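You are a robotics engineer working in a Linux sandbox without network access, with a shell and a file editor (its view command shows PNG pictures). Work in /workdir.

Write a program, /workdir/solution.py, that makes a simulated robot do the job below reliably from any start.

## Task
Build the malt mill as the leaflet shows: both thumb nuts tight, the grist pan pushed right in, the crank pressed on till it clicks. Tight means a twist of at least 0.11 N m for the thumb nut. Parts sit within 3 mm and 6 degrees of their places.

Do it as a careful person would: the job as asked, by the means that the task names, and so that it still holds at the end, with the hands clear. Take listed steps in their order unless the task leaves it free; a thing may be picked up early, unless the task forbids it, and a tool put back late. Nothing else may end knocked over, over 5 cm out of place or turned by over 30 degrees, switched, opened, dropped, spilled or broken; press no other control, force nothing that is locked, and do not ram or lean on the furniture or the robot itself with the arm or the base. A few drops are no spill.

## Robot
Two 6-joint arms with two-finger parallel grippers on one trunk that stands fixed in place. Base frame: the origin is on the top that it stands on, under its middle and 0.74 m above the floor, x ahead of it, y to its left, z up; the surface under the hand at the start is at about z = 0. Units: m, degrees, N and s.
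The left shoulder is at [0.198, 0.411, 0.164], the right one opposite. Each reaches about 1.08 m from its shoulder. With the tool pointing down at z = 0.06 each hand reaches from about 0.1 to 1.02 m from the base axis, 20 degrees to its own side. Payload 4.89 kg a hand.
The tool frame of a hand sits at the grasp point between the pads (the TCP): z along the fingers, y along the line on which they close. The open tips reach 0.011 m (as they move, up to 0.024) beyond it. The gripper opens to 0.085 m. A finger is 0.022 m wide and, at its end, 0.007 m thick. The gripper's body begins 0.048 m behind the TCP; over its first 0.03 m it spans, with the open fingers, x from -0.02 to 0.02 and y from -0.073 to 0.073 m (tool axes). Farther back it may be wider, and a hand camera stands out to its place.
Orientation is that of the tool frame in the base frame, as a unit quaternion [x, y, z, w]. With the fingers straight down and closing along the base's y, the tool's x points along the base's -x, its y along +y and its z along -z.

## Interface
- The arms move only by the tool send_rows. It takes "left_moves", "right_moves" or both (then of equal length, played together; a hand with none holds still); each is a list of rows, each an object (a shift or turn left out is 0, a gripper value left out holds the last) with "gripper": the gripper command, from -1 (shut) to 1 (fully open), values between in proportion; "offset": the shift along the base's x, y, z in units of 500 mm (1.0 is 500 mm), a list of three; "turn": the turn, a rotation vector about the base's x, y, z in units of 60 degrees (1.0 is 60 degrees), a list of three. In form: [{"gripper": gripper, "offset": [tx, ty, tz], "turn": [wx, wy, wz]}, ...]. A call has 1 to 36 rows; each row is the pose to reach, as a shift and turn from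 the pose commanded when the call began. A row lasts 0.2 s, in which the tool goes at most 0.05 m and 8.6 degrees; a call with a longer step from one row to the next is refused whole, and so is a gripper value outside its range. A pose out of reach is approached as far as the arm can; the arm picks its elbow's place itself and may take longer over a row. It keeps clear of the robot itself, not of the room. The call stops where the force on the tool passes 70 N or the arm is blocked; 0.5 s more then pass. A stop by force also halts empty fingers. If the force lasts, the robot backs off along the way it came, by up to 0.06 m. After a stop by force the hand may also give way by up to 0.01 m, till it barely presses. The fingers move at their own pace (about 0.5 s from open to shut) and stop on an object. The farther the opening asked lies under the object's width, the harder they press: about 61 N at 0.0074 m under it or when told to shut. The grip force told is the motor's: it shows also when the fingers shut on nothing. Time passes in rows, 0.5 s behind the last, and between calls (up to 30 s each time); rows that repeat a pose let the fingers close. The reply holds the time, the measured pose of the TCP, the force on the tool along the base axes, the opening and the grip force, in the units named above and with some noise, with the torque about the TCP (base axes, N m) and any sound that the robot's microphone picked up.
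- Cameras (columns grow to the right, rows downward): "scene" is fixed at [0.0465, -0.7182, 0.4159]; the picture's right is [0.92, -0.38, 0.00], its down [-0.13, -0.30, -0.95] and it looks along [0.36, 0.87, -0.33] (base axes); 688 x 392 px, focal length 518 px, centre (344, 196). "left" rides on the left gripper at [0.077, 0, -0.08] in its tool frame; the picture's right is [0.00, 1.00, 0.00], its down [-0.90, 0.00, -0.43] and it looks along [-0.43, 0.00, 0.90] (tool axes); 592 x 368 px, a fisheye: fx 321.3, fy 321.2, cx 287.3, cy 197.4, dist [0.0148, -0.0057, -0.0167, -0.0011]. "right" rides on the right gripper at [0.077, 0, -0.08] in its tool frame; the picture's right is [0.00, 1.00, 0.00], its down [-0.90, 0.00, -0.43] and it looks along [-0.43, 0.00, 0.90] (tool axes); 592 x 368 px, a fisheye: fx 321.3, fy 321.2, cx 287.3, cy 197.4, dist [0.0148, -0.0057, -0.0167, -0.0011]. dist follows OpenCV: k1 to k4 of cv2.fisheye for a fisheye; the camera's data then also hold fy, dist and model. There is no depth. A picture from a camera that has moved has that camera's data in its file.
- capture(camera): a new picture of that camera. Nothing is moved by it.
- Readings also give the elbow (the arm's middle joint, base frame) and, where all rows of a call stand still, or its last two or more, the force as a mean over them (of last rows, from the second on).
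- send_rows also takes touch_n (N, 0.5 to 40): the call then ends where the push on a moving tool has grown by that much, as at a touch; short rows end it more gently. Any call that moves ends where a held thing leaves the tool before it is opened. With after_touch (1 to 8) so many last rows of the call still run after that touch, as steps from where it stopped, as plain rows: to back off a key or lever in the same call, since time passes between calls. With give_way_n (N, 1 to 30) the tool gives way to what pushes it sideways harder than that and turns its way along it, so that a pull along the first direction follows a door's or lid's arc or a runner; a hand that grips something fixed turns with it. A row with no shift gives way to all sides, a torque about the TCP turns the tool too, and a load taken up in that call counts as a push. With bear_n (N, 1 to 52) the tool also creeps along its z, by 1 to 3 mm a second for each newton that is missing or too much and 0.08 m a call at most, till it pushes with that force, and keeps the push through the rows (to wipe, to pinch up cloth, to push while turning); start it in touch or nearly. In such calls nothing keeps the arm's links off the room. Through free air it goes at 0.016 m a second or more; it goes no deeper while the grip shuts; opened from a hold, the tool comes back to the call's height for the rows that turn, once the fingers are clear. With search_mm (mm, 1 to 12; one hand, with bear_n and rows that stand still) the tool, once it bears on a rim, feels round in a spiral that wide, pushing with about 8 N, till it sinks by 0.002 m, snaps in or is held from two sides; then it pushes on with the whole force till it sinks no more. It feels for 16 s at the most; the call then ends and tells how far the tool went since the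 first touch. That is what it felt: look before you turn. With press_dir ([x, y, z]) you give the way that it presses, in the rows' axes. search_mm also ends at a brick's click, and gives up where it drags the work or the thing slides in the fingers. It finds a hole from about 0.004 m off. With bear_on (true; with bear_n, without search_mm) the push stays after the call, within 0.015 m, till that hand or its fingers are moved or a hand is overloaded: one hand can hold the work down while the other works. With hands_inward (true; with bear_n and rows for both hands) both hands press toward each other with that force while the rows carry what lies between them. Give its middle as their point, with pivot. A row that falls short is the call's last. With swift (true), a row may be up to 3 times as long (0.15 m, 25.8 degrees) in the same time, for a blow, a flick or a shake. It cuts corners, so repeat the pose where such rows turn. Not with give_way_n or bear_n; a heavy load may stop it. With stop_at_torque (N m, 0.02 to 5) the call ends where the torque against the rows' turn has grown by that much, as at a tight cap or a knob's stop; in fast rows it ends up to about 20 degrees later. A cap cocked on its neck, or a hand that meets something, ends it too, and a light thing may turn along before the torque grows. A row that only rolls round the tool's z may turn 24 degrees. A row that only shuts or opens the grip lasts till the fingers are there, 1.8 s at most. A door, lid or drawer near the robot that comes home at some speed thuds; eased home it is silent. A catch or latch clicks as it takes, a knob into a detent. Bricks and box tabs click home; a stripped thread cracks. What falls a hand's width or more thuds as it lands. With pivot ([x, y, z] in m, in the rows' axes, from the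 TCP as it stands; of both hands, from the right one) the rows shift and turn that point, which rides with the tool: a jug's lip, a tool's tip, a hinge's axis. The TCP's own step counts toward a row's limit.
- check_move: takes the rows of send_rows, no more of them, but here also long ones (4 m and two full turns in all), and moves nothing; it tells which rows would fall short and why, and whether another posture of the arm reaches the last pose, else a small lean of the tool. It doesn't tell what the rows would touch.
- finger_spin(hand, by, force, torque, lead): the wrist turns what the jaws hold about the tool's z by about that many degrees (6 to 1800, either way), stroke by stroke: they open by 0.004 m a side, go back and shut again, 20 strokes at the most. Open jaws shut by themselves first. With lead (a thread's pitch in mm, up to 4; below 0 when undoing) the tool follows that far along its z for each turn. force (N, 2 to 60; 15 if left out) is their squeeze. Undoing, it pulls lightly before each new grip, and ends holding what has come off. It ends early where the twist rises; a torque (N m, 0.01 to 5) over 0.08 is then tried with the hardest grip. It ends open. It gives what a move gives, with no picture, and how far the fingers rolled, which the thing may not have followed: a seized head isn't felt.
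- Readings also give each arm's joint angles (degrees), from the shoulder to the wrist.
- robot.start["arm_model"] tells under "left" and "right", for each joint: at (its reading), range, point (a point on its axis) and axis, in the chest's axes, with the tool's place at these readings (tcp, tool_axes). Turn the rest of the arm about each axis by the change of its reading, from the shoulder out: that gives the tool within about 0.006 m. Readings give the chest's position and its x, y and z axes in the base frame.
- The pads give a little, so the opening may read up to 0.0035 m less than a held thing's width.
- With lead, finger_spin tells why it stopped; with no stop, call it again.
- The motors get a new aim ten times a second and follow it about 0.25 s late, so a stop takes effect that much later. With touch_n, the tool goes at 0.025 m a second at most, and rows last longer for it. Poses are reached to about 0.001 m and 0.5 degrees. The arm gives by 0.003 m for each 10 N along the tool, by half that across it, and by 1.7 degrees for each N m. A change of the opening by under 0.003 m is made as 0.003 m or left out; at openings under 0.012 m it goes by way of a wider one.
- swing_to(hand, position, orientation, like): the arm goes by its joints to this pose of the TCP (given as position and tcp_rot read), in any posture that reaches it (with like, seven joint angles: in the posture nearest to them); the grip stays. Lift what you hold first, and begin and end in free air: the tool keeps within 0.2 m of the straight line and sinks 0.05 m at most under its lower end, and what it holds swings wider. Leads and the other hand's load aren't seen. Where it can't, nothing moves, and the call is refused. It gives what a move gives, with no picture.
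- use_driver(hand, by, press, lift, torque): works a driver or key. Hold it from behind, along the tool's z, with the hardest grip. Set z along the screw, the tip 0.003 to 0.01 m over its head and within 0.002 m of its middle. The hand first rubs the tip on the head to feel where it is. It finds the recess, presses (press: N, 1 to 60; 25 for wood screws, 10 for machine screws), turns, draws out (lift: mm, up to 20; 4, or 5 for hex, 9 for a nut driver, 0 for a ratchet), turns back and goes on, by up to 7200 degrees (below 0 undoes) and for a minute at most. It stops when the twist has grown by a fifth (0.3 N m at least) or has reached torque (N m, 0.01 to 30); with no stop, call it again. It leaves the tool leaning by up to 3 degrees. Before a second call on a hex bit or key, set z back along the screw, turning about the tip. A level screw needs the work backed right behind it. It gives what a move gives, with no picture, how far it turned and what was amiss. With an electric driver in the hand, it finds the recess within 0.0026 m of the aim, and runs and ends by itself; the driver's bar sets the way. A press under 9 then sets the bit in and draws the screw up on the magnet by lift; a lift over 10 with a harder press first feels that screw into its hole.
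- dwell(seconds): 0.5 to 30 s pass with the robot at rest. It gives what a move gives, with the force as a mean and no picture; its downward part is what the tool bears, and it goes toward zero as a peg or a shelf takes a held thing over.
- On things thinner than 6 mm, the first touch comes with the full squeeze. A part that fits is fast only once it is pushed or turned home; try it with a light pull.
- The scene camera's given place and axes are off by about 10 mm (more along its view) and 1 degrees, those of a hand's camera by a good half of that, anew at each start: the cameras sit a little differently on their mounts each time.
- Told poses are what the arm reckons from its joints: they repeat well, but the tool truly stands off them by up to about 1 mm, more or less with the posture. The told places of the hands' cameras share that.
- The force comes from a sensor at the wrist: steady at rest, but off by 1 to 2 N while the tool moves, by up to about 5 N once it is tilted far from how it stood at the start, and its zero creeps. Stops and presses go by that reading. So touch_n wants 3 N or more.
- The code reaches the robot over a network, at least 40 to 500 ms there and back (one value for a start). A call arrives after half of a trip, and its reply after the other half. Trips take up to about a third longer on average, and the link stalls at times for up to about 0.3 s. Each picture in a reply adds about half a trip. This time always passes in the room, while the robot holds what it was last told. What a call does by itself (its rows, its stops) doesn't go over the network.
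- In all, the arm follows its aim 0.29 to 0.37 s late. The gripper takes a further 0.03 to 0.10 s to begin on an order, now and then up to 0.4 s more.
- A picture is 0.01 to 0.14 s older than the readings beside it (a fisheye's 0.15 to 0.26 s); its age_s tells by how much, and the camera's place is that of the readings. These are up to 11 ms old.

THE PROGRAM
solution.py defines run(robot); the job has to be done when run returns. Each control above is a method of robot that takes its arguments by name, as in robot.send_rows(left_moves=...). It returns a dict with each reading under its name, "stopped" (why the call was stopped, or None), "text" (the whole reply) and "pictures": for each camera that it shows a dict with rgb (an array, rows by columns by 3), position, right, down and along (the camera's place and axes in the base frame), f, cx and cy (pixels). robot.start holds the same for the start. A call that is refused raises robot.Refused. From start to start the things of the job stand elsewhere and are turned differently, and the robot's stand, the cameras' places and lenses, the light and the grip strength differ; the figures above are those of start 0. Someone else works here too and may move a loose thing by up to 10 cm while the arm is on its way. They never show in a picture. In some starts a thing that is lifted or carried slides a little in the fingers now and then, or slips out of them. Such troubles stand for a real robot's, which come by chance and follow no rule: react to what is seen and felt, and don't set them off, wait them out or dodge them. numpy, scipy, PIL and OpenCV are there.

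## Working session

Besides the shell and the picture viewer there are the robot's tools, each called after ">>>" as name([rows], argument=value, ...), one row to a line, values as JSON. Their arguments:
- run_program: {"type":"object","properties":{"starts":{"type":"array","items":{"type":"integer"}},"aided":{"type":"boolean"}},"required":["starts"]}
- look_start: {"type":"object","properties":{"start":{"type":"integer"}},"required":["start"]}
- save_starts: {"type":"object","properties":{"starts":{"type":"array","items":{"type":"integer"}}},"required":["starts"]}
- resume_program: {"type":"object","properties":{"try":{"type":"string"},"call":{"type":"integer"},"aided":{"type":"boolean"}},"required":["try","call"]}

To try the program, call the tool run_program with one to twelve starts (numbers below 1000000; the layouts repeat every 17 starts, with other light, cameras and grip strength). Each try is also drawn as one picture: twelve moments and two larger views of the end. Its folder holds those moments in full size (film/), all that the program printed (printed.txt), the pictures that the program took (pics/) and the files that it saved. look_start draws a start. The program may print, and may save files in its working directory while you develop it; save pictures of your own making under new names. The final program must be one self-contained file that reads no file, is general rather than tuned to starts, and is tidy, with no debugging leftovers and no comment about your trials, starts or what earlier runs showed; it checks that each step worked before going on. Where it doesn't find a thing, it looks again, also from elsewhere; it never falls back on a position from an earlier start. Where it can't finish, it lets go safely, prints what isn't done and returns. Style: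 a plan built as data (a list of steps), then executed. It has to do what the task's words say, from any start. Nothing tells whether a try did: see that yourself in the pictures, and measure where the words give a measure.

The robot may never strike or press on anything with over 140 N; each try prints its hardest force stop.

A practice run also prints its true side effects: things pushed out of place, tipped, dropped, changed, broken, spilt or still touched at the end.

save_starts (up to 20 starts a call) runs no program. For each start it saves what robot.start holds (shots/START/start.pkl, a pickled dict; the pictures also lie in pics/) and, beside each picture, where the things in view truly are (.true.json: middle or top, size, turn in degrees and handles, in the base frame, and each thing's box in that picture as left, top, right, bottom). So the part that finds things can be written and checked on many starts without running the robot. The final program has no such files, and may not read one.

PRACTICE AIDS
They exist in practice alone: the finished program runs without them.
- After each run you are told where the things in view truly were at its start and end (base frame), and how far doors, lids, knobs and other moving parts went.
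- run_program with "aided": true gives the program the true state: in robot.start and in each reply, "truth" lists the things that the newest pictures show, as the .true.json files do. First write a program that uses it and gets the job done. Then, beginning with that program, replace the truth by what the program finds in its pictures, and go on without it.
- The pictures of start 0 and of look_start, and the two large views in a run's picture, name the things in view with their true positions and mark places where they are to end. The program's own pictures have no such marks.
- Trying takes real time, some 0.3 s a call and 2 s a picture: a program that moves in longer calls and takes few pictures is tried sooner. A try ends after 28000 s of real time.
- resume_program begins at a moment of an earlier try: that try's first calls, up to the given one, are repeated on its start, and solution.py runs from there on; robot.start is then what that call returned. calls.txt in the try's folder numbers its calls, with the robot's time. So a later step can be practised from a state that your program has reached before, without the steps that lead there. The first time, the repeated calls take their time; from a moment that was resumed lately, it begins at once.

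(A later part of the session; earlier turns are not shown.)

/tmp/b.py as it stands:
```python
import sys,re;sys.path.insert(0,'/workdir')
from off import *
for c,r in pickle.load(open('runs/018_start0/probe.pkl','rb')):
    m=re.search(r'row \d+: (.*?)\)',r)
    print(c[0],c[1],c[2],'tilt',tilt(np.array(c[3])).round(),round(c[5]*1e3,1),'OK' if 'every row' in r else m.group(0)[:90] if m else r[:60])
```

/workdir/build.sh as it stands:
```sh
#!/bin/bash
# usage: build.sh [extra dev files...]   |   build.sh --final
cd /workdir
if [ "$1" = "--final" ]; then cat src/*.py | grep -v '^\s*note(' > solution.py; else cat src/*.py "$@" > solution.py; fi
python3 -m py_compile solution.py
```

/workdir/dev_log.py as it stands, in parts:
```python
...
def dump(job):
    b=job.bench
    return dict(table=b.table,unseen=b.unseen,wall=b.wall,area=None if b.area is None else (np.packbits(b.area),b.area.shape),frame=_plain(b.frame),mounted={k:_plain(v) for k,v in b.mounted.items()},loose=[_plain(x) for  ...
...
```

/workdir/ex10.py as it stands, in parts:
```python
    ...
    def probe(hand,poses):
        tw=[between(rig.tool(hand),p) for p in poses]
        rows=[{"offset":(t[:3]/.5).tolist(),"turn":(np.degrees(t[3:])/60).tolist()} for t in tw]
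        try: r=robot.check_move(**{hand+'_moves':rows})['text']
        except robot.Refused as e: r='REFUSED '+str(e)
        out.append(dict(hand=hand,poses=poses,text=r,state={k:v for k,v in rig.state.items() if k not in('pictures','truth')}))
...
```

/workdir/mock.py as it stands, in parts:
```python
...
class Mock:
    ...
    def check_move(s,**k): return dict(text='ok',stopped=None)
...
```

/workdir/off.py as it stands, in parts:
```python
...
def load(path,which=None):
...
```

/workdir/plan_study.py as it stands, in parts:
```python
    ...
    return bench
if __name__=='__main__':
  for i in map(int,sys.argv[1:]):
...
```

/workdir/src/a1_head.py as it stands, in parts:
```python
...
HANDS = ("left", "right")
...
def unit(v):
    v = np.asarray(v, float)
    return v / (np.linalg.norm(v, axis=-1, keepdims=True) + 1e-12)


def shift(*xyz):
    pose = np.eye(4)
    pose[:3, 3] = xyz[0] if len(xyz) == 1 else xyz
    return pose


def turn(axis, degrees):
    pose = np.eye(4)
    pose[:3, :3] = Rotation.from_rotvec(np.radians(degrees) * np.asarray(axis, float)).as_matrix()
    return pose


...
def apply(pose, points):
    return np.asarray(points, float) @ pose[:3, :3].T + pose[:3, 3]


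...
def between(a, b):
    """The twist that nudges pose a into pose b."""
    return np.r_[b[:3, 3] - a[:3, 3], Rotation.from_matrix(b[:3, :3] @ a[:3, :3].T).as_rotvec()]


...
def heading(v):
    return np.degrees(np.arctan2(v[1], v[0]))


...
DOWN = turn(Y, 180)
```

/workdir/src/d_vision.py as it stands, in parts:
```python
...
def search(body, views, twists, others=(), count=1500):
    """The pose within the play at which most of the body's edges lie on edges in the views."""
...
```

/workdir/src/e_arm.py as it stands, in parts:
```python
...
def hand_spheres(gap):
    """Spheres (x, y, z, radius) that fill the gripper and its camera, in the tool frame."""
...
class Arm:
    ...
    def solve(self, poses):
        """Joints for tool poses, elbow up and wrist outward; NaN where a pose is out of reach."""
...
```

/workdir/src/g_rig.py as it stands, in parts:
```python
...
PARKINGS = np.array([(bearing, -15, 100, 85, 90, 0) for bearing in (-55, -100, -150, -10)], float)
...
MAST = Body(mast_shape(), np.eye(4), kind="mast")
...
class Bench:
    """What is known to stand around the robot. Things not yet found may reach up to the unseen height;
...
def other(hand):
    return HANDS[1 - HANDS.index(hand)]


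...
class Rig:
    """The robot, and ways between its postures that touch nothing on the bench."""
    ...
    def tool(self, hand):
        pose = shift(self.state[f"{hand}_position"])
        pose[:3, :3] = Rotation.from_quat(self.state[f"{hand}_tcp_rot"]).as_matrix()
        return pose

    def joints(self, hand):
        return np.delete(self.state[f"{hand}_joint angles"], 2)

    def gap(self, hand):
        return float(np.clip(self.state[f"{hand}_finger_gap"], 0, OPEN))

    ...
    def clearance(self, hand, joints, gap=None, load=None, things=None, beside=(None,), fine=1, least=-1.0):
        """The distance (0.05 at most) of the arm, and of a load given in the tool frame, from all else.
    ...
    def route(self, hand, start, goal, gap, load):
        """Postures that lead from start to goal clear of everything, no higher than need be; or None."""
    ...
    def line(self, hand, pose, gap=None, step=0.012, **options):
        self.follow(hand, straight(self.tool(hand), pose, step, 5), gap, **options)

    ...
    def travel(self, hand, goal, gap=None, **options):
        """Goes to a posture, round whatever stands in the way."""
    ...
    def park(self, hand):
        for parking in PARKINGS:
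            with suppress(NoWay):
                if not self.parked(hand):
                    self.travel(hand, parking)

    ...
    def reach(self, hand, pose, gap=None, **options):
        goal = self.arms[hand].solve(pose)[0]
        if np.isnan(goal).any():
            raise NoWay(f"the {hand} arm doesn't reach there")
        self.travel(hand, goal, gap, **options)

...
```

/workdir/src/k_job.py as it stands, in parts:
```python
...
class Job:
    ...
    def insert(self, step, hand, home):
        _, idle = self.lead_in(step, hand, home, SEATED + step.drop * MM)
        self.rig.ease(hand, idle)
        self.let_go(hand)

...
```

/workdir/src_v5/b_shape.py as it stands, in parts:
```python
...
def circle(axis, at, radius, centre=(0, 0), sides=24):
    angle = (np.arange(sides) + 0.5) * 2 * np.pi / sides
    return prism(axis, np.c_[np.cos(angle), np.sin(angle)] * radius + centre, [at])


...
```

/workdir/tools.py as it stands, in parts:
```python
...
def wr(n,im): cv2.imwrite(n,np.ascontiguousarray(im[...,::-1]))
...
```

```bash
cd /workdir && sed -i 's/017_/018_/' /tmp/b.py && python3 /tmp/b.py | sed 's/the arm would meet//;s/short by//;s/ degrees//'
```

```text
5 bearing left tilt 45.0 8.3 row 14:  the robot's body;  0.019 m and 0.0; no clear po
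5 bearing left tilt 45.0 8.3 row 14:  the robot's body;  0.019 m and 0.0; no clear po
5 bearing left tilt 45.0 -10.7 row 14:  the robot's body;  0.019 m and 0.0; no clear po
5 bearing left tilt 30.0 -5.4 row 13:  the robot's body;  0.003 m and 0.0; no clear po
7 thumb nut left tilt 15.0 8.2 row 5:  the other arm;  0.004 m and 1.0; another posture
14 keeper bar left tilt 60.0 -3.8 row 2:  the other arm;  0.012 m and 2.0; another posture
14 keeper bar left tilt 45.0 -8.0 row 14:  the robot's body;  0.027 m and 0.0; no clear po
14 keeper bar left tilt 60.0 -4.0 row 14:  the robot's body;  0.022 m and 0.0; no clear po
14 keeper bar left tilt 45.0 -8.0 row 6:  the robot's body;  0.076 m and 6.0; no clear pos
7 thumb nut left tilt 30.0 13.4 OK
7 thumb nut left tilt 0.0 -10.6 OK
7 thumb nut left tilt 15.0 -11.2 OK
9 crank left tilt 20.0 -4.8 row 13:  the robot's body;  0.01 m and 0.0; no clear pos
9 crank left tilt 40.0 -7.3 row 13:  the robot's body;  0.017 m and 0.0; another pos
9 crank left tilt 20.0 -7.8 row 12:  the robot's body;  0.012 m and 0.0; no clear po
9 crank left tilt 40.0 -6.6 row 13:  the robot's body;  0.011 m and 0.0; another pos
14 keeper bar right tilt 15.0 -6.4 row 5:  the other arm;  0.018 m and 5.0; no clear postur
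14 keeper bar right tilt 30.0 -8.0 row 6:  the other arm;  0.017 m and 4.0; no clear postur
14 keeper bar right tilt 15.0 -6.4 row 5:  the other arm;  0.018 m and 5.0; no clear postur
14 keeper bar right tilt 30.0 -8.0 row 6:  the other arm;  0.017 m and 4.0; no clear postur
5 bearing right tilt 45.0 7.3 row 14:  the robot's body;  0.019 m and 0.0; no clear po
5 bearing right tilt 60.0 -4.1 row 14:  the robot's body;  0.017 m and 0.0; no clear po
10 bearing right tilt 15.0 10.3 OK
10 bearing right tilt 15.0 5.7 OK
10 bearing right tilt 15.0 5.7 OK
10 bearing right tilt 30.0 -10.6 OK
5 bearing right tilt 45.0 7.3 row 14:  the robot's body;  0.019 m and 0.0; no clear po
5 bearing right tilt 45.0 3.5 row 14:  the robot's body;  0.019 m and 0.0; no clear po
10 keeper bar right tilt 60.0 9.7 OK
10 keeper bar right tilt 15.0 1.9 OK
10 keeper bar right tilt 0.0 -7.1 row 10:  the other arm;  0.022 m and 3.0; no clear postu
10 keeper bar right tilt 0.0 -7.4 row 11:  the robot's body;  0.011 m and 2.0; no clear po
```

```bash
cd /workdir && cat > /tmp/probe.py <<'E'
def run(robot):
    import pickle
    bench=Bench(unseen=.15);rig=Rig(robot,bench);out=[];rnd=np.random.default_rng(int(abs(robot.start['left_position'][0]+robot.start['right_position'][1])*1e4))
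    for hand in HANDS:
        arm=rig.arms[hand];s=arm.side
        bench.unseen=.15;rig.park(other(hand));rig.park(hand);rig.travel(other(hand),PARKINGS[2]);rig.reach(hand,shift(.35,.1*s,.3)@DOWN,[.03,.07][int(rnd.integers(2))]);bench.unseen=-1;bench.table=-1;plates,rig.plates=rig.plates,[]
        n=0
        while n<110:
            own=rnd.random()<.5;c=(arm if own else rig.arms[other(hand)]).base[:2]
            d=turn(Z,rnd.uniform(-130,130))[:3,0]
            lean=unit(np.r_[d[:2]+rnd.normal(size=2)*.6,0])
            R=turn(np.cross(Z,lean),rnd.choice([0,15,30,45,45,60,60]))@turn(Z,rnd.uniform(-180,180))@DOWN;z=rnd.uniform(.012,.075)
            P=[shift(*(c+r*d[:2]),z)@R for r in np.arange(.21,.05,-.007)]
            Q=arm.solve(P);C=rig.clearance(hand,Q,things=[MAST])
            k=np.argmax(C<-.025) if (C<-.025).any() else len(C)
            if k<4 or C[0]<.03 or C[k-1]>0: continue
            way=rig.route(hand,rig.joints(hand),Q[0],.085,None)
            if way is None: continue
            poses=[*arm.tool(way[np.linspace(0,len(way)-1,12).astype(int)[1:]]),*P[1:k]]
            tw=[between(rig.tool(hand),p) for p in poses]
            rows=[{"offset":(t[:3]/.5).tolist(),"turn":(np.degrees(t[3:])/60).tolist()} for t in tw]
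            try: r=robot.check_move(**{hand+'_moves':rows})['text']
            except robot.Refused as e: r='REFUSED '+str(e)
            out.append(dict(hand=hand,poses=poses,text=r,c=c,state={k:v for k,v in rig.state.items() if k not in('pictures','truth')}));n+=1
        bench.table=-.005;rig.plates=plates
    pickle.dump(dict(out=out,start=robot.start),open('probe.pkl','wb'))
E
./build.sh dev_log.py /tmp/probe.py
```

```text
(no output)
```

>>> run_program(starts=[0,1], aided=true)

```text
start 0: the program ran to its end; ended at 67 s after 228 calls; force stops 0; side effects: none; picture: runs/019_start0/film.png
truly, at the start (base frame, m): mill frame middle [0.294, 0.238, 0.064], turned -12.0 degrees; bronze bearing middle [0.131, 0.58, 0.016], turned -20.0 degrees; bronze bearing middle [0.224, 0.389, 0.016], turned -75.0 degrees; bronze bearing middle [0.17, 0.231, 0.016], turned -157.0 degrees; bronze bearing middle [0.272, 0.551, 0.016], turned -73.0 degrees; drive roller middle [0.416, -0.058, 0.02], turned 5.0 degrees; idle roller middle [0.483, -0.039, 0.02], turned -175.0 degrees; keeper bar middle [0.201, 0.601, 0.01], turned 77.0 degrees; keeper bar middle [0.365, 0.549, 0.01], turned -6.0 degrees; malt hopper middle [0.548, 0.293, 0.051], turned -86.0 degrees; grist pan middle [0.487, 0.56, 0.02], turned -107.0 degrees; thumb nut middle [0.326, 0.03, 0.008], turned 127.0 degrees; thumb nut middle [0.209, 0.02, 0.008], turned 148.0 degrees; mill crank middle [0.309, -0.173, 0.011], turned 21.0 degrees; roller cradle middle [0.449, -0.042, 0.005], turned -85.0 degrees; leaflet middle [0.652, -0.106, 0.125], turned -93.0 degrees
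truly, at the end (base frame, m): mill frame middle [0.294, 0.238, 0.064], turned -12.0 degrees; bronze bearing middle [0.131, 0.58, 0.016], turned -20.0 degrees; bronze bearing middle [0.224, 0.389, 0.016], turned -75.0 degrees; bronze bearing middle [0.17, 0.231, 0.016], turned -157.0 degrees; bronze bearing middle [0.272, 0.551, 0.016], turned -73.0 degrees; drive roller middle [0.416, -0.058, 0.02], turned 5.0 degrees; idle roller middle [0.483, -0.039, 0.02], turned -175.0 degrees; keeper bar middle [0.201, 0.601, 0.01], turned 77.0 degrees; keeper bar middle [0.365, 0.549, 0.01], turned -6.0 degrees; malt hopper middle [0.548, 0.293, 0.051], turned -86.0 degrees; grist pan middle [0.487, 0.56, 0.02], turned -107.0 degrees; thumb nut middle [0.326, 0.03, 0.008], turned 127.0 degrees; thumb nut middle [0.209, 0.02, 0.008], turned 148.0 degrees; mill crank middle [0.309, -0.173, 0.011], turned 21.0 degrees; roller cradle middle [0.449, -0.042, 0.005], turned -85.0 degrees; leaflet middle [0.652, -0.106, 0.125], turned -93.0 degrees

start 1: the program ran to its end; ended at 111 s after 228 calls; force stops 0; side effects: none; picture: runs/019_start1/film.png
truly, at the start (base frame, m): mill frame middle [0.351, -0.082, 0.062], turned -124.0 degrees; bronze bearing middle [0.251, 0.062, 0.014], turned 6.0 degrees; bronze bearing middle [0.205, -0.12, 0.014], turned 7.0 degrees; bronze bearing middle [0.287, 0.182, 0.014], turned 146.0 degrees; bronze bearing middle [0.134, -0.093, 0.014], turned -135.0 degrees; drive roller middle [0.303, -0.311, 0.018], turned 0.0 degrees; idle roller middle [0.373, -0.299, 0.018], turned 180.0 degrees; keeper bar middle [0.494, 0.249, 0.007], turned -153.0 degrees; keeper bar middle [0.047, 0.263, 0.007], turned 20.0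 degrees; malt hopper middle [0.476, 0.096, 0.049], turned -85.0 degrees; grist pan middle [0.249, 0.313, 0.018], turned -40.0 degrees; thumb nut middle [0.126, -0.236, 0.005], turned -159.0 degrees; thumb nut middle [0.039, -0.174, 0.005], turned -99.0 degrees; mill crank middle [0.287, -0.454, 0.008], turned -10.0 degrees; leaflet middle [0.59, -0.428, 0.14], turned -90.0 degrees
truly, at the end (base frame, m): mill frame middle [0.351, -0.082, 0.062], turned -124.0 degrees; bronze bearing middle [0.251, 0.062, 0.014], turned 6.0 degrees; bronze bearing middle [0.205, -0.12, 0.014], turned 7.0 degrees; bronze bearing middle [0.287, 0.182, 0.014], turned 146.0 degrees; bronze bearing middle [0.134, -0.093, 0.014], turned -135.0 degrees; drive roller middle [0.303, -0.311, 0.018], turned 0.0 degrees; idle roller middle [0.373, -0.299, 0.018], turned 180.0 degrees; keeper bar middle [0.494, 0.249, 0.007], turned -153.0 degrees; keeper bar middle [0.047, 0.263, 0.007], turned 20.0 degrees; malt hopper middle [0.476, 0.096, 0.049], turned -85.0 degrees; grist pan middle [0.249, 0.313, 0.018], turned -40.0 degrees; thumb nut middle [0.126, -0.236, 0.005], turned -159.0 degrees; thumb nut middle [0.039, -0.174, 0.005], turned -99.0 degrees; mill crank middle [0.287, -0.454, 0.008], turned -10.0 degrees
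```

```bash
cd /workdir && cat > selfmodel.py <<'E'
import sys,re;sys.path.insert(0,'/workdir')
from off import *
from collections import Counter
B=[];why=Counter()
for run in('019_start0','019_start1','016_start0'):
    D=pickle.load(open(f'runs/{run}/probe.pkl','rb'))
    class R: start=D['start']
    rig=Rig(R,Bench())
    for o in D['out']:
        m=re.search(r'row (\d+): (.*?); short by ([\d.]+) m',o['text'])
        if not m: why['ok']+=1;continue
        k=int(m[1])-1;P=o['poses']
        if k<(11 if run[2]=='9' else 2): why['early '+m[2]]+=1;continue
        why[m[2]]+=1
        T=shift(unit(P[k-1][:3,3]-P[k][:3,3])*float(m[3]))@P[k]
        B.append(dict(T=T,hand=o['hand'],why=m[2],state=o['state'],run=run))
if __name__=='__main__':
    print(why)
    rows=[]
    for b in B:
        T=b['T']
        if 'body' not in b['why'] or abs(T[1,3])<.2: continue
        c=np.array([.06,.42*np.sign(T[1,3])])
        S=hand_spheres(.085);W=apply(T,S[:,:3]);r=np.linalg.norm(W[:,:2]-c,axis=1)-S[:,3]
        r[W[:,2]-S[:,3]>.11]=1;k=r.argmin();rows.append((r[k],W[k,2],*S[k],heading(W[k,:2]-c)*np.sign(T[1,3]),b['state'][b['hand']+'_finger_gap']))
    rows=np.array(rows);im=np.full((700,1400,3),255,np.uint8)
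    for r in rows:
        col=(255,0,0) if r[5]<.005 else (0,160,0) if r[5]<.01 else (0,0,255)
        cv2.circle(im,(int((r[0]-.04)*7000),int(680-r[1]*5000)),3,col,-1)
        cv2.circle(im,(700+int((r[0]-.04)*7000),int(350-r[6]*1.9)),3,col,-1)
    for x in range(40,140,10):
        for o in(0,700): cv2.line(im,(o+(x-40)*7,0),(o+(x-40)*7,700),(200,200,200));cv2.putText(im,str(x),(o+(x-40)*7,695),0,.4,(0,0,0))
    for z in range(0,140,20): cv2.putText(im,str(z),(0,680-z*5),0,.4,(0,0,0))
    wr('/tmp/o.png',im)
E
python3 selfmodel.py
```

```text
Counter({"the arm would meet the robot's body": 410, 'ok': 54, 'early joint 6 at its end (1 is at the shoulder)': 52, 'the arm would meet the other arm': 42, "early the arm would meet the robot's body": 8, 'early joint 3 at its end (1 is at the shoulder)': 8, 'early joint 1 at its end (1 is at the shoulder)': 2})
```

View /tmp/o.png

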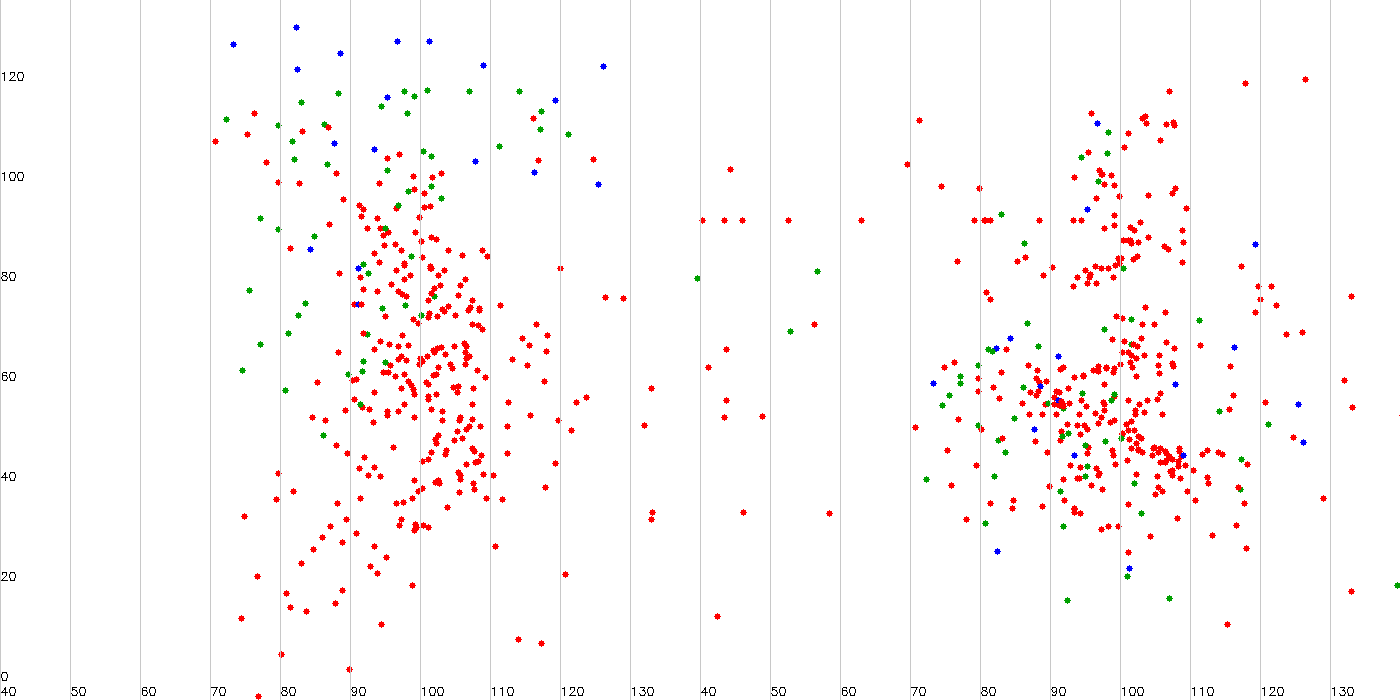

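```bash
cd /workdir && ls && wc -l src/*
```

```text
__pycache__
build.sh
cal1.py
cal2.py
dev.sh
dev_log.py
dev_run.py
e_.py
ex1.py
ex10.py
ex2.py
ex3.py
ex4.py
ex5.py
ex6.py
ex7.py
ex8.py
ex9.py
exlib.py
f1.pkl
f1.py
f2.pkl
f2.py
f3.pkl
f3.py
f4.py
fitshape.py
layouts
layouts.py
lib0.py
mock.py
mounts006.pkl
nt.sh
off.py
old
pics
plan_study.py
review.py
runs
selfmodel.py
shapes_par.py
shots
slides.py
slides2.py
solution.py
src
src_v5
start0
stock.py
sub.py
t1.py
t2.py
t3.py
t4.py
tools.py
tr.sh
v
   121 src/a1_head.py
    43 src/a2_plan.py
   144 src/b_shape.py
   104 src/c_parts.py
   336 src/d_vision.py
   116 src/e_arm.py
    83 src/f_grasps.py
   318 src/g_rig.py
   184 src/h_finding.py
   246 src/i_looking.py
   241 src/j_planning.py
   350 src/k_job.py
  2286 total
```

```bash
cd /workdir && cat src/a1_head.py src/a2_plan.py src/e_arm.py src/f_grasps.py
```

```text
"""Builds the malt mill as its leaflet shows.

The parts are found by fitting edge models to the pictures of the hand cameras, which calibrate
themselves on the mill frame. Every part is looked at before it is taken, measured in the fingers,
put in by feel and looked at again in its place. Lengths are in metres, those of the part models
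in millimetres, angles in degrees; a pose is a 4 x 4 matrix in the base frame.
"""
import itertools
from contextlib import suppress
from dataclasses import dataclass, field, replace
from functools import cache, cached_property, partial

import cv2
import numpy as np
from scipy.spatial import ConvexHull
from scipy.spatial.distance import cdist
from scipy.spatial.transform import Rotation

MM = 1e-3
HANDS = ("left", "right")
X, Y, Z = np.eye(3)


class Setback(Exception):
    """Something didn't go as planned; the step looks again and tries anew."""


class NoWay(Setback):
    """No free way was found for an arm; it hasn't moved."""


class Slip(Setback):
    """A part has left the fingers."""


class Doubt(Setback):
    """A part doesn't seem to lie as it did."""

    def __init__(self, part):
        super().__init__(f"the {part.kind} seems to have been moved")
        self.part = part


class Lost(Setback):
    """A thing of some kind isn't at the place where it should be."""

    def __init__(self, message, kind, place):
        super().__init__(message)
        self.kind, self.place = kind, place


# ---------------------------------------------------------------- poses

def unit(v):
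    v = np.asarray(v, float)
    return v / (np.linalg.norm(v, axis=-1, keepdims=True) + 1e-12)


def shift(*xyz):
    pose = np.eye(4)
    pose[:3, 3] = xyz[0] if len(xyz) == 1 else xyz
    return pose


def turn(axis, degrees):
    pose = np.eye(4)
    pose[:3, :3] = Rotation.from_rotvec(np.radians(degrees) * np.asarray(axis, float)).as_matrix()
    return pose


def inv(pose):
    back = np.eye(4)
    back[:3, :3] = pose[:3, :3].T
    back[:3, 3] = -pose[:3, 3] @ pose[:3, :3]
    return back


def apply(pose, points):
    return np.asarray(points, float) @ pose[:3, :3].T + pose[:3, 3]


def nudge(pose, twist):
    """The pose shifted by twist[:3] and turned about its own origin by twist[3:6] (radians)."""
    moved = pose.copy()
    moved[:3, :3] = Rotation.from_rotvec(twist[3:6]).as_matrix() @ pose[:3, :3]
    moved[:3, 3] += twist[:3]
    return moved


def between(a, b):
    """The twist that nudges pose a into pose b."""
    return np.r_[b[:3, 3] - a[:3, 3], Rotation.from_matrix(b[:3, :3] @ a[:3, :3].T).as_rotvec()]


def apart(a, b):
    twist = between(a, b)
    return np.linalg.norm(twist[:3]), np.degrees(np.linalg.norm(twist[3:]))


def straight(a, b, step=0.008, degrees=4.0):
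    """Poses on the straight way from a to b, without a."""
    distance, angle = apart(a, b)
    count = int(max(distance / step, angle / degrees)) + 1
    twist = between(a, b)
    return np.array([nudge(a, twist * (k + 1) / count) for k in range(count)])


def tilt(poses):
    """How far tool poses lean from pointing straight down."""
    return np.degrees(np.arccos(np.clip(-poses[..., 2, 2], -1, 1)))


def heading(v):
    return np.degrees(np.arctan2(v[1], v[0]))


def wrap(degrees):
    return (degrees + 180) % 360 - 180


DOWN = turn(Y, 180)


# ---------------------------------------------------------------- the plan

@dataclass(frozen=True, eq=False)
class Step:
    """One step of the leaflet, in the mill frame's axes (x to the crank's side, y to the back) and in millimetres.

    The part comes down by the lift to its entry, which is counted from its seat, and the action, a method of
    the job, puts it home. It may go in with any of the turns; a part with a drop is let go that much too high.
    A step that isn't final leaves the part loose for the next one."""
    name: str
    kind: str
    seat: tuple
    entry: tuple
    action: str
    turns: tuple = ()
    lift: float = 30
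    drop: float = 0
    final: bool = True

    @property
    def fast(self):
        return self.action in ("screw", "press")


PLAN = [
    Step("rear left bearing", "bearing", (-57.4, 15.1, 79), (0, 0, 14), "insert"),
    Step("rear right bearing", "bearing", (57.4, 15.1, 79), (0, 0, 14), "insert"),
    Step("front left bearing", "bearing", (-57.4, -15.1, 79), (0, 0, 14), "insert"),
    Step("front right bearing", "bearing", (57.4, -15.1, 79), (0, 0, 14), "insert"),
    Step("idle roller", "idle roller", (0, 15.1, 94.5), (0, 0, 28), "insert"),
    Step("drive roller", "drive roller", (0, -15.1, 94.5), (0, 0, 30), "insert", (turn(X, 31),), drop=8),
    Step("left keeper bar", "keeper bar", (-57.4, 0, 101.2), (0, 0, 21), "insert"),
    Step("right keeper bar", "keeper bar", (57.4, 0, 101.2), (0, 0, 21), "insert"),
    Step("left thumb nut", "thumb nut", (-57.4, 0, 121.4), (0, 0, 11), "screw"),
    Step("right thumb nut", "thumb nut", (57.4, 0, 121.4), (0, 0, 11), "screw"),
    Step("crank", "crank", (78.5, -15.1, 94.5), (19, 0, 0), "press",
         tuple(turn(X, angle) for angle in (70, 90, 110, -70, -90, -110))),
    Step("hopper", "hopper", (0, 0, 82.3), (0, 0, 30), "insert"),
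    Step("grist pan into the frame's mouth", "pan", (0, -57, 17.5), (0, -53, 3), "slide", final=False),
    Step("grist pan right in", "pan", (0, 1.6, 17.5), (0, -58, 3), "slide", lift=0),
]


# ---------------------------------------------------------------- the arms

UPPER_ARM, FOREARM, WRIST_SIDE, WRIST_OUT, WRIST_DOWN = 0.425, 0.392, 0.134, 0.1, 0.242
CAMERA = shift(0.0766, 0, -0.080) @ turn(Z, 90) @ turn(X, -25.5)
OPEN = 0.085
FOOT, SHOULDER, UPPER, ELBOW, WRIST = 4, 8, 17, 20, 30  # where these links end among an arm's spheres


def tip_reach(gap):
    """How far the finger tips stand beyond the TCP at an opening."""
    return np.sqrt(0.0575 ** 2 - (gap / 2 - 0.0057) ** 2) - 0.033


def beads(a, b, radius, count):
    return np.c_[np.linspace(a, b, count), np.full(count, radius)]


def hand_spheres(gap):
    """Spheres (x, y, z, radius) that fill the gripper and its camera, in the tool frame."""
    y, tip = gap / 2, tip_reach(gap)
    knuckle = np.array([0.055 + 0.08 * gap, -0.064 - 0.27 * gap])
    side = [beads((x, y + 0.0038, tip - 0.003), (x, y + 0.0038, tip - 0.034), 0.0038, 6) for x in (-0.0078, 0, 0.0078)]
    for x in (-1, 1):
        side += [beads((0.004 * x, y + 0.009, tip - 0.030), (0.004 * x, y + 0.024, tip - 0.051), 0.008, 3),
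                 beads((0.012 * x, y + 0.008, tip - 0.045), (0.012 * x, 0.014, -0.075), 0.008, 4),
                 beads((0.004 * x, y + 0.026, tip - 0.053), (0.004 * x, *knuckle), 0.009, 4)]
    side = np.vstack(side)
    return np.vstack([side, side * [1, -1, 1, 1], beads((0, -0.025, -0.090), (0, 0.025, -0.090), 0.026, 3),
                      beads((0, 0, -0.112), (0, 0, -0.145), 0.042, 2),
                      beads((0.082, -0.005, -0.090), (0.082, 0.005, -0.090), 0.021, 2),
                      beads((0.070, 0, -0.110), (0.045, 0, -0.125), 0.016, 2),
                      beads((-0.043, 0, -0.085), (-0.043, 0, -0.105), 0.020, 2)])


OPEN_JAWS = np.vstack([beads((0, side * 0.047, 0), (0, side * 0.06, -0.085), 0.016, 4) for side in (-1, 1)])


class Arm:
    """Kinematics of one arm. Joint vectors hold its six moving joints, in degrees."""

    def __init__(self, hand, start):
        model = start["arm_model"][hand]
        self.base = np.add(model["point"][0], start["chest position"])
        self.side = np.sign(model["axis"][0][2])
        self.limits = np.delete(np.array(model["range"]), 2, 0) + np.outer([6, 6, 4, 4, 6, 13], [1, -1])

    def chain(self, joints):
        q = np.radians(np.atleast_2d(joints))
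        bearing, pitch = self.side * q[:, 0], q[:, 1] + q[:, 2] - q[:, 3]
        out = np.c_[np.cos(bearing), np.sin(bearing), 0 * bearing]
        aside = self.side * np.cross(Z, out)

        def leaning(angle):
            return out * np.sin(angle)[:, None] + Z * np.cos(angle)[:, None]

        elbow = self.base + UPPER_ARM * leaning(q[:, 1])
        wrist = elbow + FOREARM * leaning(q[:, 1] + q[:, 2])
        centre = wrist + WRIST_SIDE * aside + WRIST_OUT * leaning(pitch + np.pi / 2)
        axes = (Rotation.from_euler("ZYX", np.c_[bearing, pitch, self.side * (np.pi / 2 - q[:, 4])])
                * Rotation.from_euler("z", -self.side * q[:, 5:])).as_matrix() @ DOWN[:3, :3]
        tool = np.tile(np.eye(4), (len(q), 1, 1))
        tool[:, :3, :3], tool[:, :3, 3] = axes, centre + WRIST_DOWN * axes[:, :, 2]
        return aside, elbow, wrist, centre, tool

    def tool(self, joints):
        return self.chain(joints)[-1]

    def solve(self, poses):
        """Joints for tool poses, elbow up and wrist outward; NaN where a pose is out of reach."""
        poses = np.reshape(poses, (-1, 4, 4))
        along = poses[:, :3, 2]
        centre = poses[:, :3, 3] - WRIST_DOWN * along - self.base
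        with np.errstate(invalid="ignore"):
            bearing = (np.arctan2(centre[:, 1], centre[:, 0])
                       - np.arcsin(self.side * WRIST_SIDE / np.hypot(centre[:, 0], centre[:, 1])))
            out = np.c_[np.cos(bearing), np.sin(bearing), 0 * bearing]
            left = np.cross(Z, out)
            roll = np.arcsin((along * left).sum(1))
            pitch = np.arctan2(-(along * out).sum(1), -along[:, 2])
            r = (centre * out).sum(1) - WRIST_OUT * np.cos(pitch)
            h = centre[:, 2] + WRIST_OUT * np.sin(pitch)
            bend = np.arccos((r * r + h * h - UPPER_ARM ** 2 - FOREARM ** 2) / (2 * UPPER_ARM * FOREARM))
            lift = np.arctan2(r, h) - np.arctan2(FOREARM * np.sin(bend), UPPER_ARM + FOREARM * np.cos(bend))
            ahead = out * np.cos(pitch)[:, None] - Z * np.sin(pitch)[:, None]
            spin = np.arctan2(-(poses[:, :3, 1] * ahead).sum(1), -(poses[:, :3, 0] * ahead).sum(1))
            q = np.degrees(np.c_[self.side * bearing, lift, bend, lift + bend - pitch,
                                 np.pi / 2 - self.side * roll, -self.side * spin])
            q[:, 0] = wrap(q[:, 0])
            good = ((q > self.limits[:, 0]) & (q < self.limits[:, 1])).all(1) & (abs(q[:, 4] - 90) < 72) & (q[:, 2] > 12)
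        q[~good] = np.nan
        return q

    def spheres(self, joints):
        """Centres (postures x spheres x 3) and radii of spheres that fill the links, and the tool poses."""
        aside, elbow, wrist, centre, tool = self.chain(joints)
        base = np.broadcast_to(self.base, elbow.shape)
        down = tool[:, :3, 2]
        links = [(base - 0.13 * Z, base - 0.085 * Z, 0.078, 2),
                 (base - 0.04 * Z, base + 0.005 * Z, 0.066, 2),
                 (base + 0.06 * aside, base + 0.155 * aside, 0.068, 3),
                 (base + 0.138 * aside, elbow + 0.138 * aside, 0.056, 10),
                 (elbow + 0.15 * aside, elbow + 0.02 * aside, 0.066, 3),
                 (elbow + 0.007 * aside, wrist + 0.007 * aside, 0.047, 10),
                 (wrist - 0.015 * aside, wrist + WRIST_SIDE * aside, 0.047, 5),
                 (1.2 * (wrist + WRIST_SIDE * aside) - 0.2 * centre, centre, 0.047, 4),
                 (centre - 0.02 * down, centre + 0.08 * down, 0.047, 4)]
        centres = np.concatenate([np.linspace(a, b, n, axis=1) for a, b, _, n in links], 1)
        return centres, np.concatenate([np.full(n, r) for _, _, r, n in links]), tool


def finger_pads(gap):
    tip, y = tip_reach(gap) / MM, gap / 2 / MM
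    link = prism(0, [(y + 7, tip - 18), (y + 14, tip - 20), (y + 34, tip - 52), (y + 7, tip - 52)], (-11, 11))
    return Shape(mirrored([box((-11, 11), (y, y + 7.5), (tip - 38, tip)), link], 1), step=20)


# ---------------------------------------------------------------- ways to hold the parts

APPROACH = 0.05


def opening(width):
    return min(OPEN, width + 0.016)


def letting_go(width):
    return max(0.013, width + 0.0045)


@dataclass(frozen=True, eq=False)
class Grasp:
    """The tool's pose in a part's frame, the width held there, how second-rate the hold is, and whether the
    part can be mounted with it or only carried."""
    tool: np.ndarray
    width: float
    cost: float
    mounts: bool


@dataclass(frozen=True)
class Handle:
    """Two opposite faces of a part, in millimetres. The fingers may come at them from any of the angles,
    counted about the closing axis from the usual approach, and go past the centre by any of the depths."""
    centre: tuple
    closing: np.ndarray
    width: float
    depths: tuple
    angles: tuple = tuple(range(-180, 180, 15))
    approach: np.ndarray = field(default_factory=lambda: -Z)
    cost: float = 0.0
    mounts: bool = True

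    def grasps(self, scale):
        width = self.width * scale * MM
        for angle, (rank, depth), side in itertools.product(self.angles, enumerate(self.depths), (1, -1)):
            z = apply(turn(self.closing, angle), self.approach)
            tool = shift(np.array(self.centre) * scale * MM + z * (depth * MM - tip_reach(width)))
            tool[:3, :3] = np.c_[np.cross(side * self.closing, z), side * self.closing, z]
            yield Grasp(tool, width, self.cost + 0.5 * rank, self.mounts)


LEANS = (0, -20, 20, -40, 40)
HANDLES = {
    "frame": [Handle((0, 36.4, 80), Y, 12.5, (8,), (0,))],
    "bearing": [Handle((0, 0, 21), X, 15.4, (7, 2, -2)), Handle((0, 0, 16), Y, 19.4, (6, 1, -2), cost=1)],
    "idle roller": [Handle((0, 0, 0), Y, 29.2, (4.5,), LEANS)],
    "drive roller": [Handle((1.5, 0, 0), Y, 29.2, (3.5,), LEANS)],
    "keeper bar": [Handle((0, 0, 15), X, 15.6, (1.5, -2, -5)), Handle((0, 0, 15), Y, 54, (3, -2), cost=1)],
    "thumb nut": [Handle((0, 0, 10.4), Y, 20.8, (5, 1), (0,)),
                  Handle((0, 0, 10.4), Y, 20.8, (5, 1, -2), tuple(range(15, 360, 15)), mounts=False),
                  Handle((0, 0, 10.4), Y, 20.8, (-2,), (0,), cost=1, mounts=False)],
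    "crank": [Handle((17.2, 0, -26), X, 5.1, (7, 4), (-70, -90, -110, 70, 90, 110)),
              *(Handle(centre, Z, 21, (6, 2), LEANS, side * Y, 1, False)
                for centre in ((7, 0, 0), (38, 0, -66.1), (60, 0, -66.1)) for side in (1, -1))],
    "hopper": [Handle((43.4, 0, 90), X, 2.8, (10,), LEANS),
               Handle((0, 55.4, 92.5), unit([0, 69.9, -52.5]), 2.9, (10,), LEANS, -unit([0, 52.5, 69.9]), 3)],
    "pan": [Handle((0, -66, 24), X, 15, (3, 0), (*range(-60, 181, 15), 7.5, 22.5, 37.5)),
            *(Handle((side * 23, -52, 32), Y, 2.4, (9,), LEANS, cost=1) for side in (1, -1)),
            *(Handle((side * 42.2, 0, 32), X, 2.2, (9,), LEANS, cost=1) for side in (1, -1))]}

HALF_TURN = [np.eye(4), turn(Z, 180)]
ROLLS = [turn(X, angle) for angle in (0, -14, 14, -28, 28)]
SYMMETRIES = {"frame": HALF_TURN, "bearing": HALF_TURN, "keeper bar": HALF_TURN, "hopper": HALF_TURN,
              "drive roller": ROLLS, "idle roller": [a @ b for a in HALF_TURN for b in ROLLS],
              "crank": [np.eye(4)], "pan": [np.eye(4)], "thumb nut": [turn(Z, angle) for angle in range(0, 360, 30)]}


@cache
def grasps_of(kind, scale):
    """All grasps of a part in which the open hand stays clear of the part itself."""
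    part = Body(SHAPES[kind], np.eye(4), scale)

    def fits(grasp):
        spheres = hand_spheres(opening(grasp.width))
        return part.clearance(apply(grasp.tool, spheres[:, :3]), spheres[:, 3]).min() > MM

    return [grasp for handle in HANDLES[kind] for grasp in handle.grasps(scale) if fits(grasp)]
```

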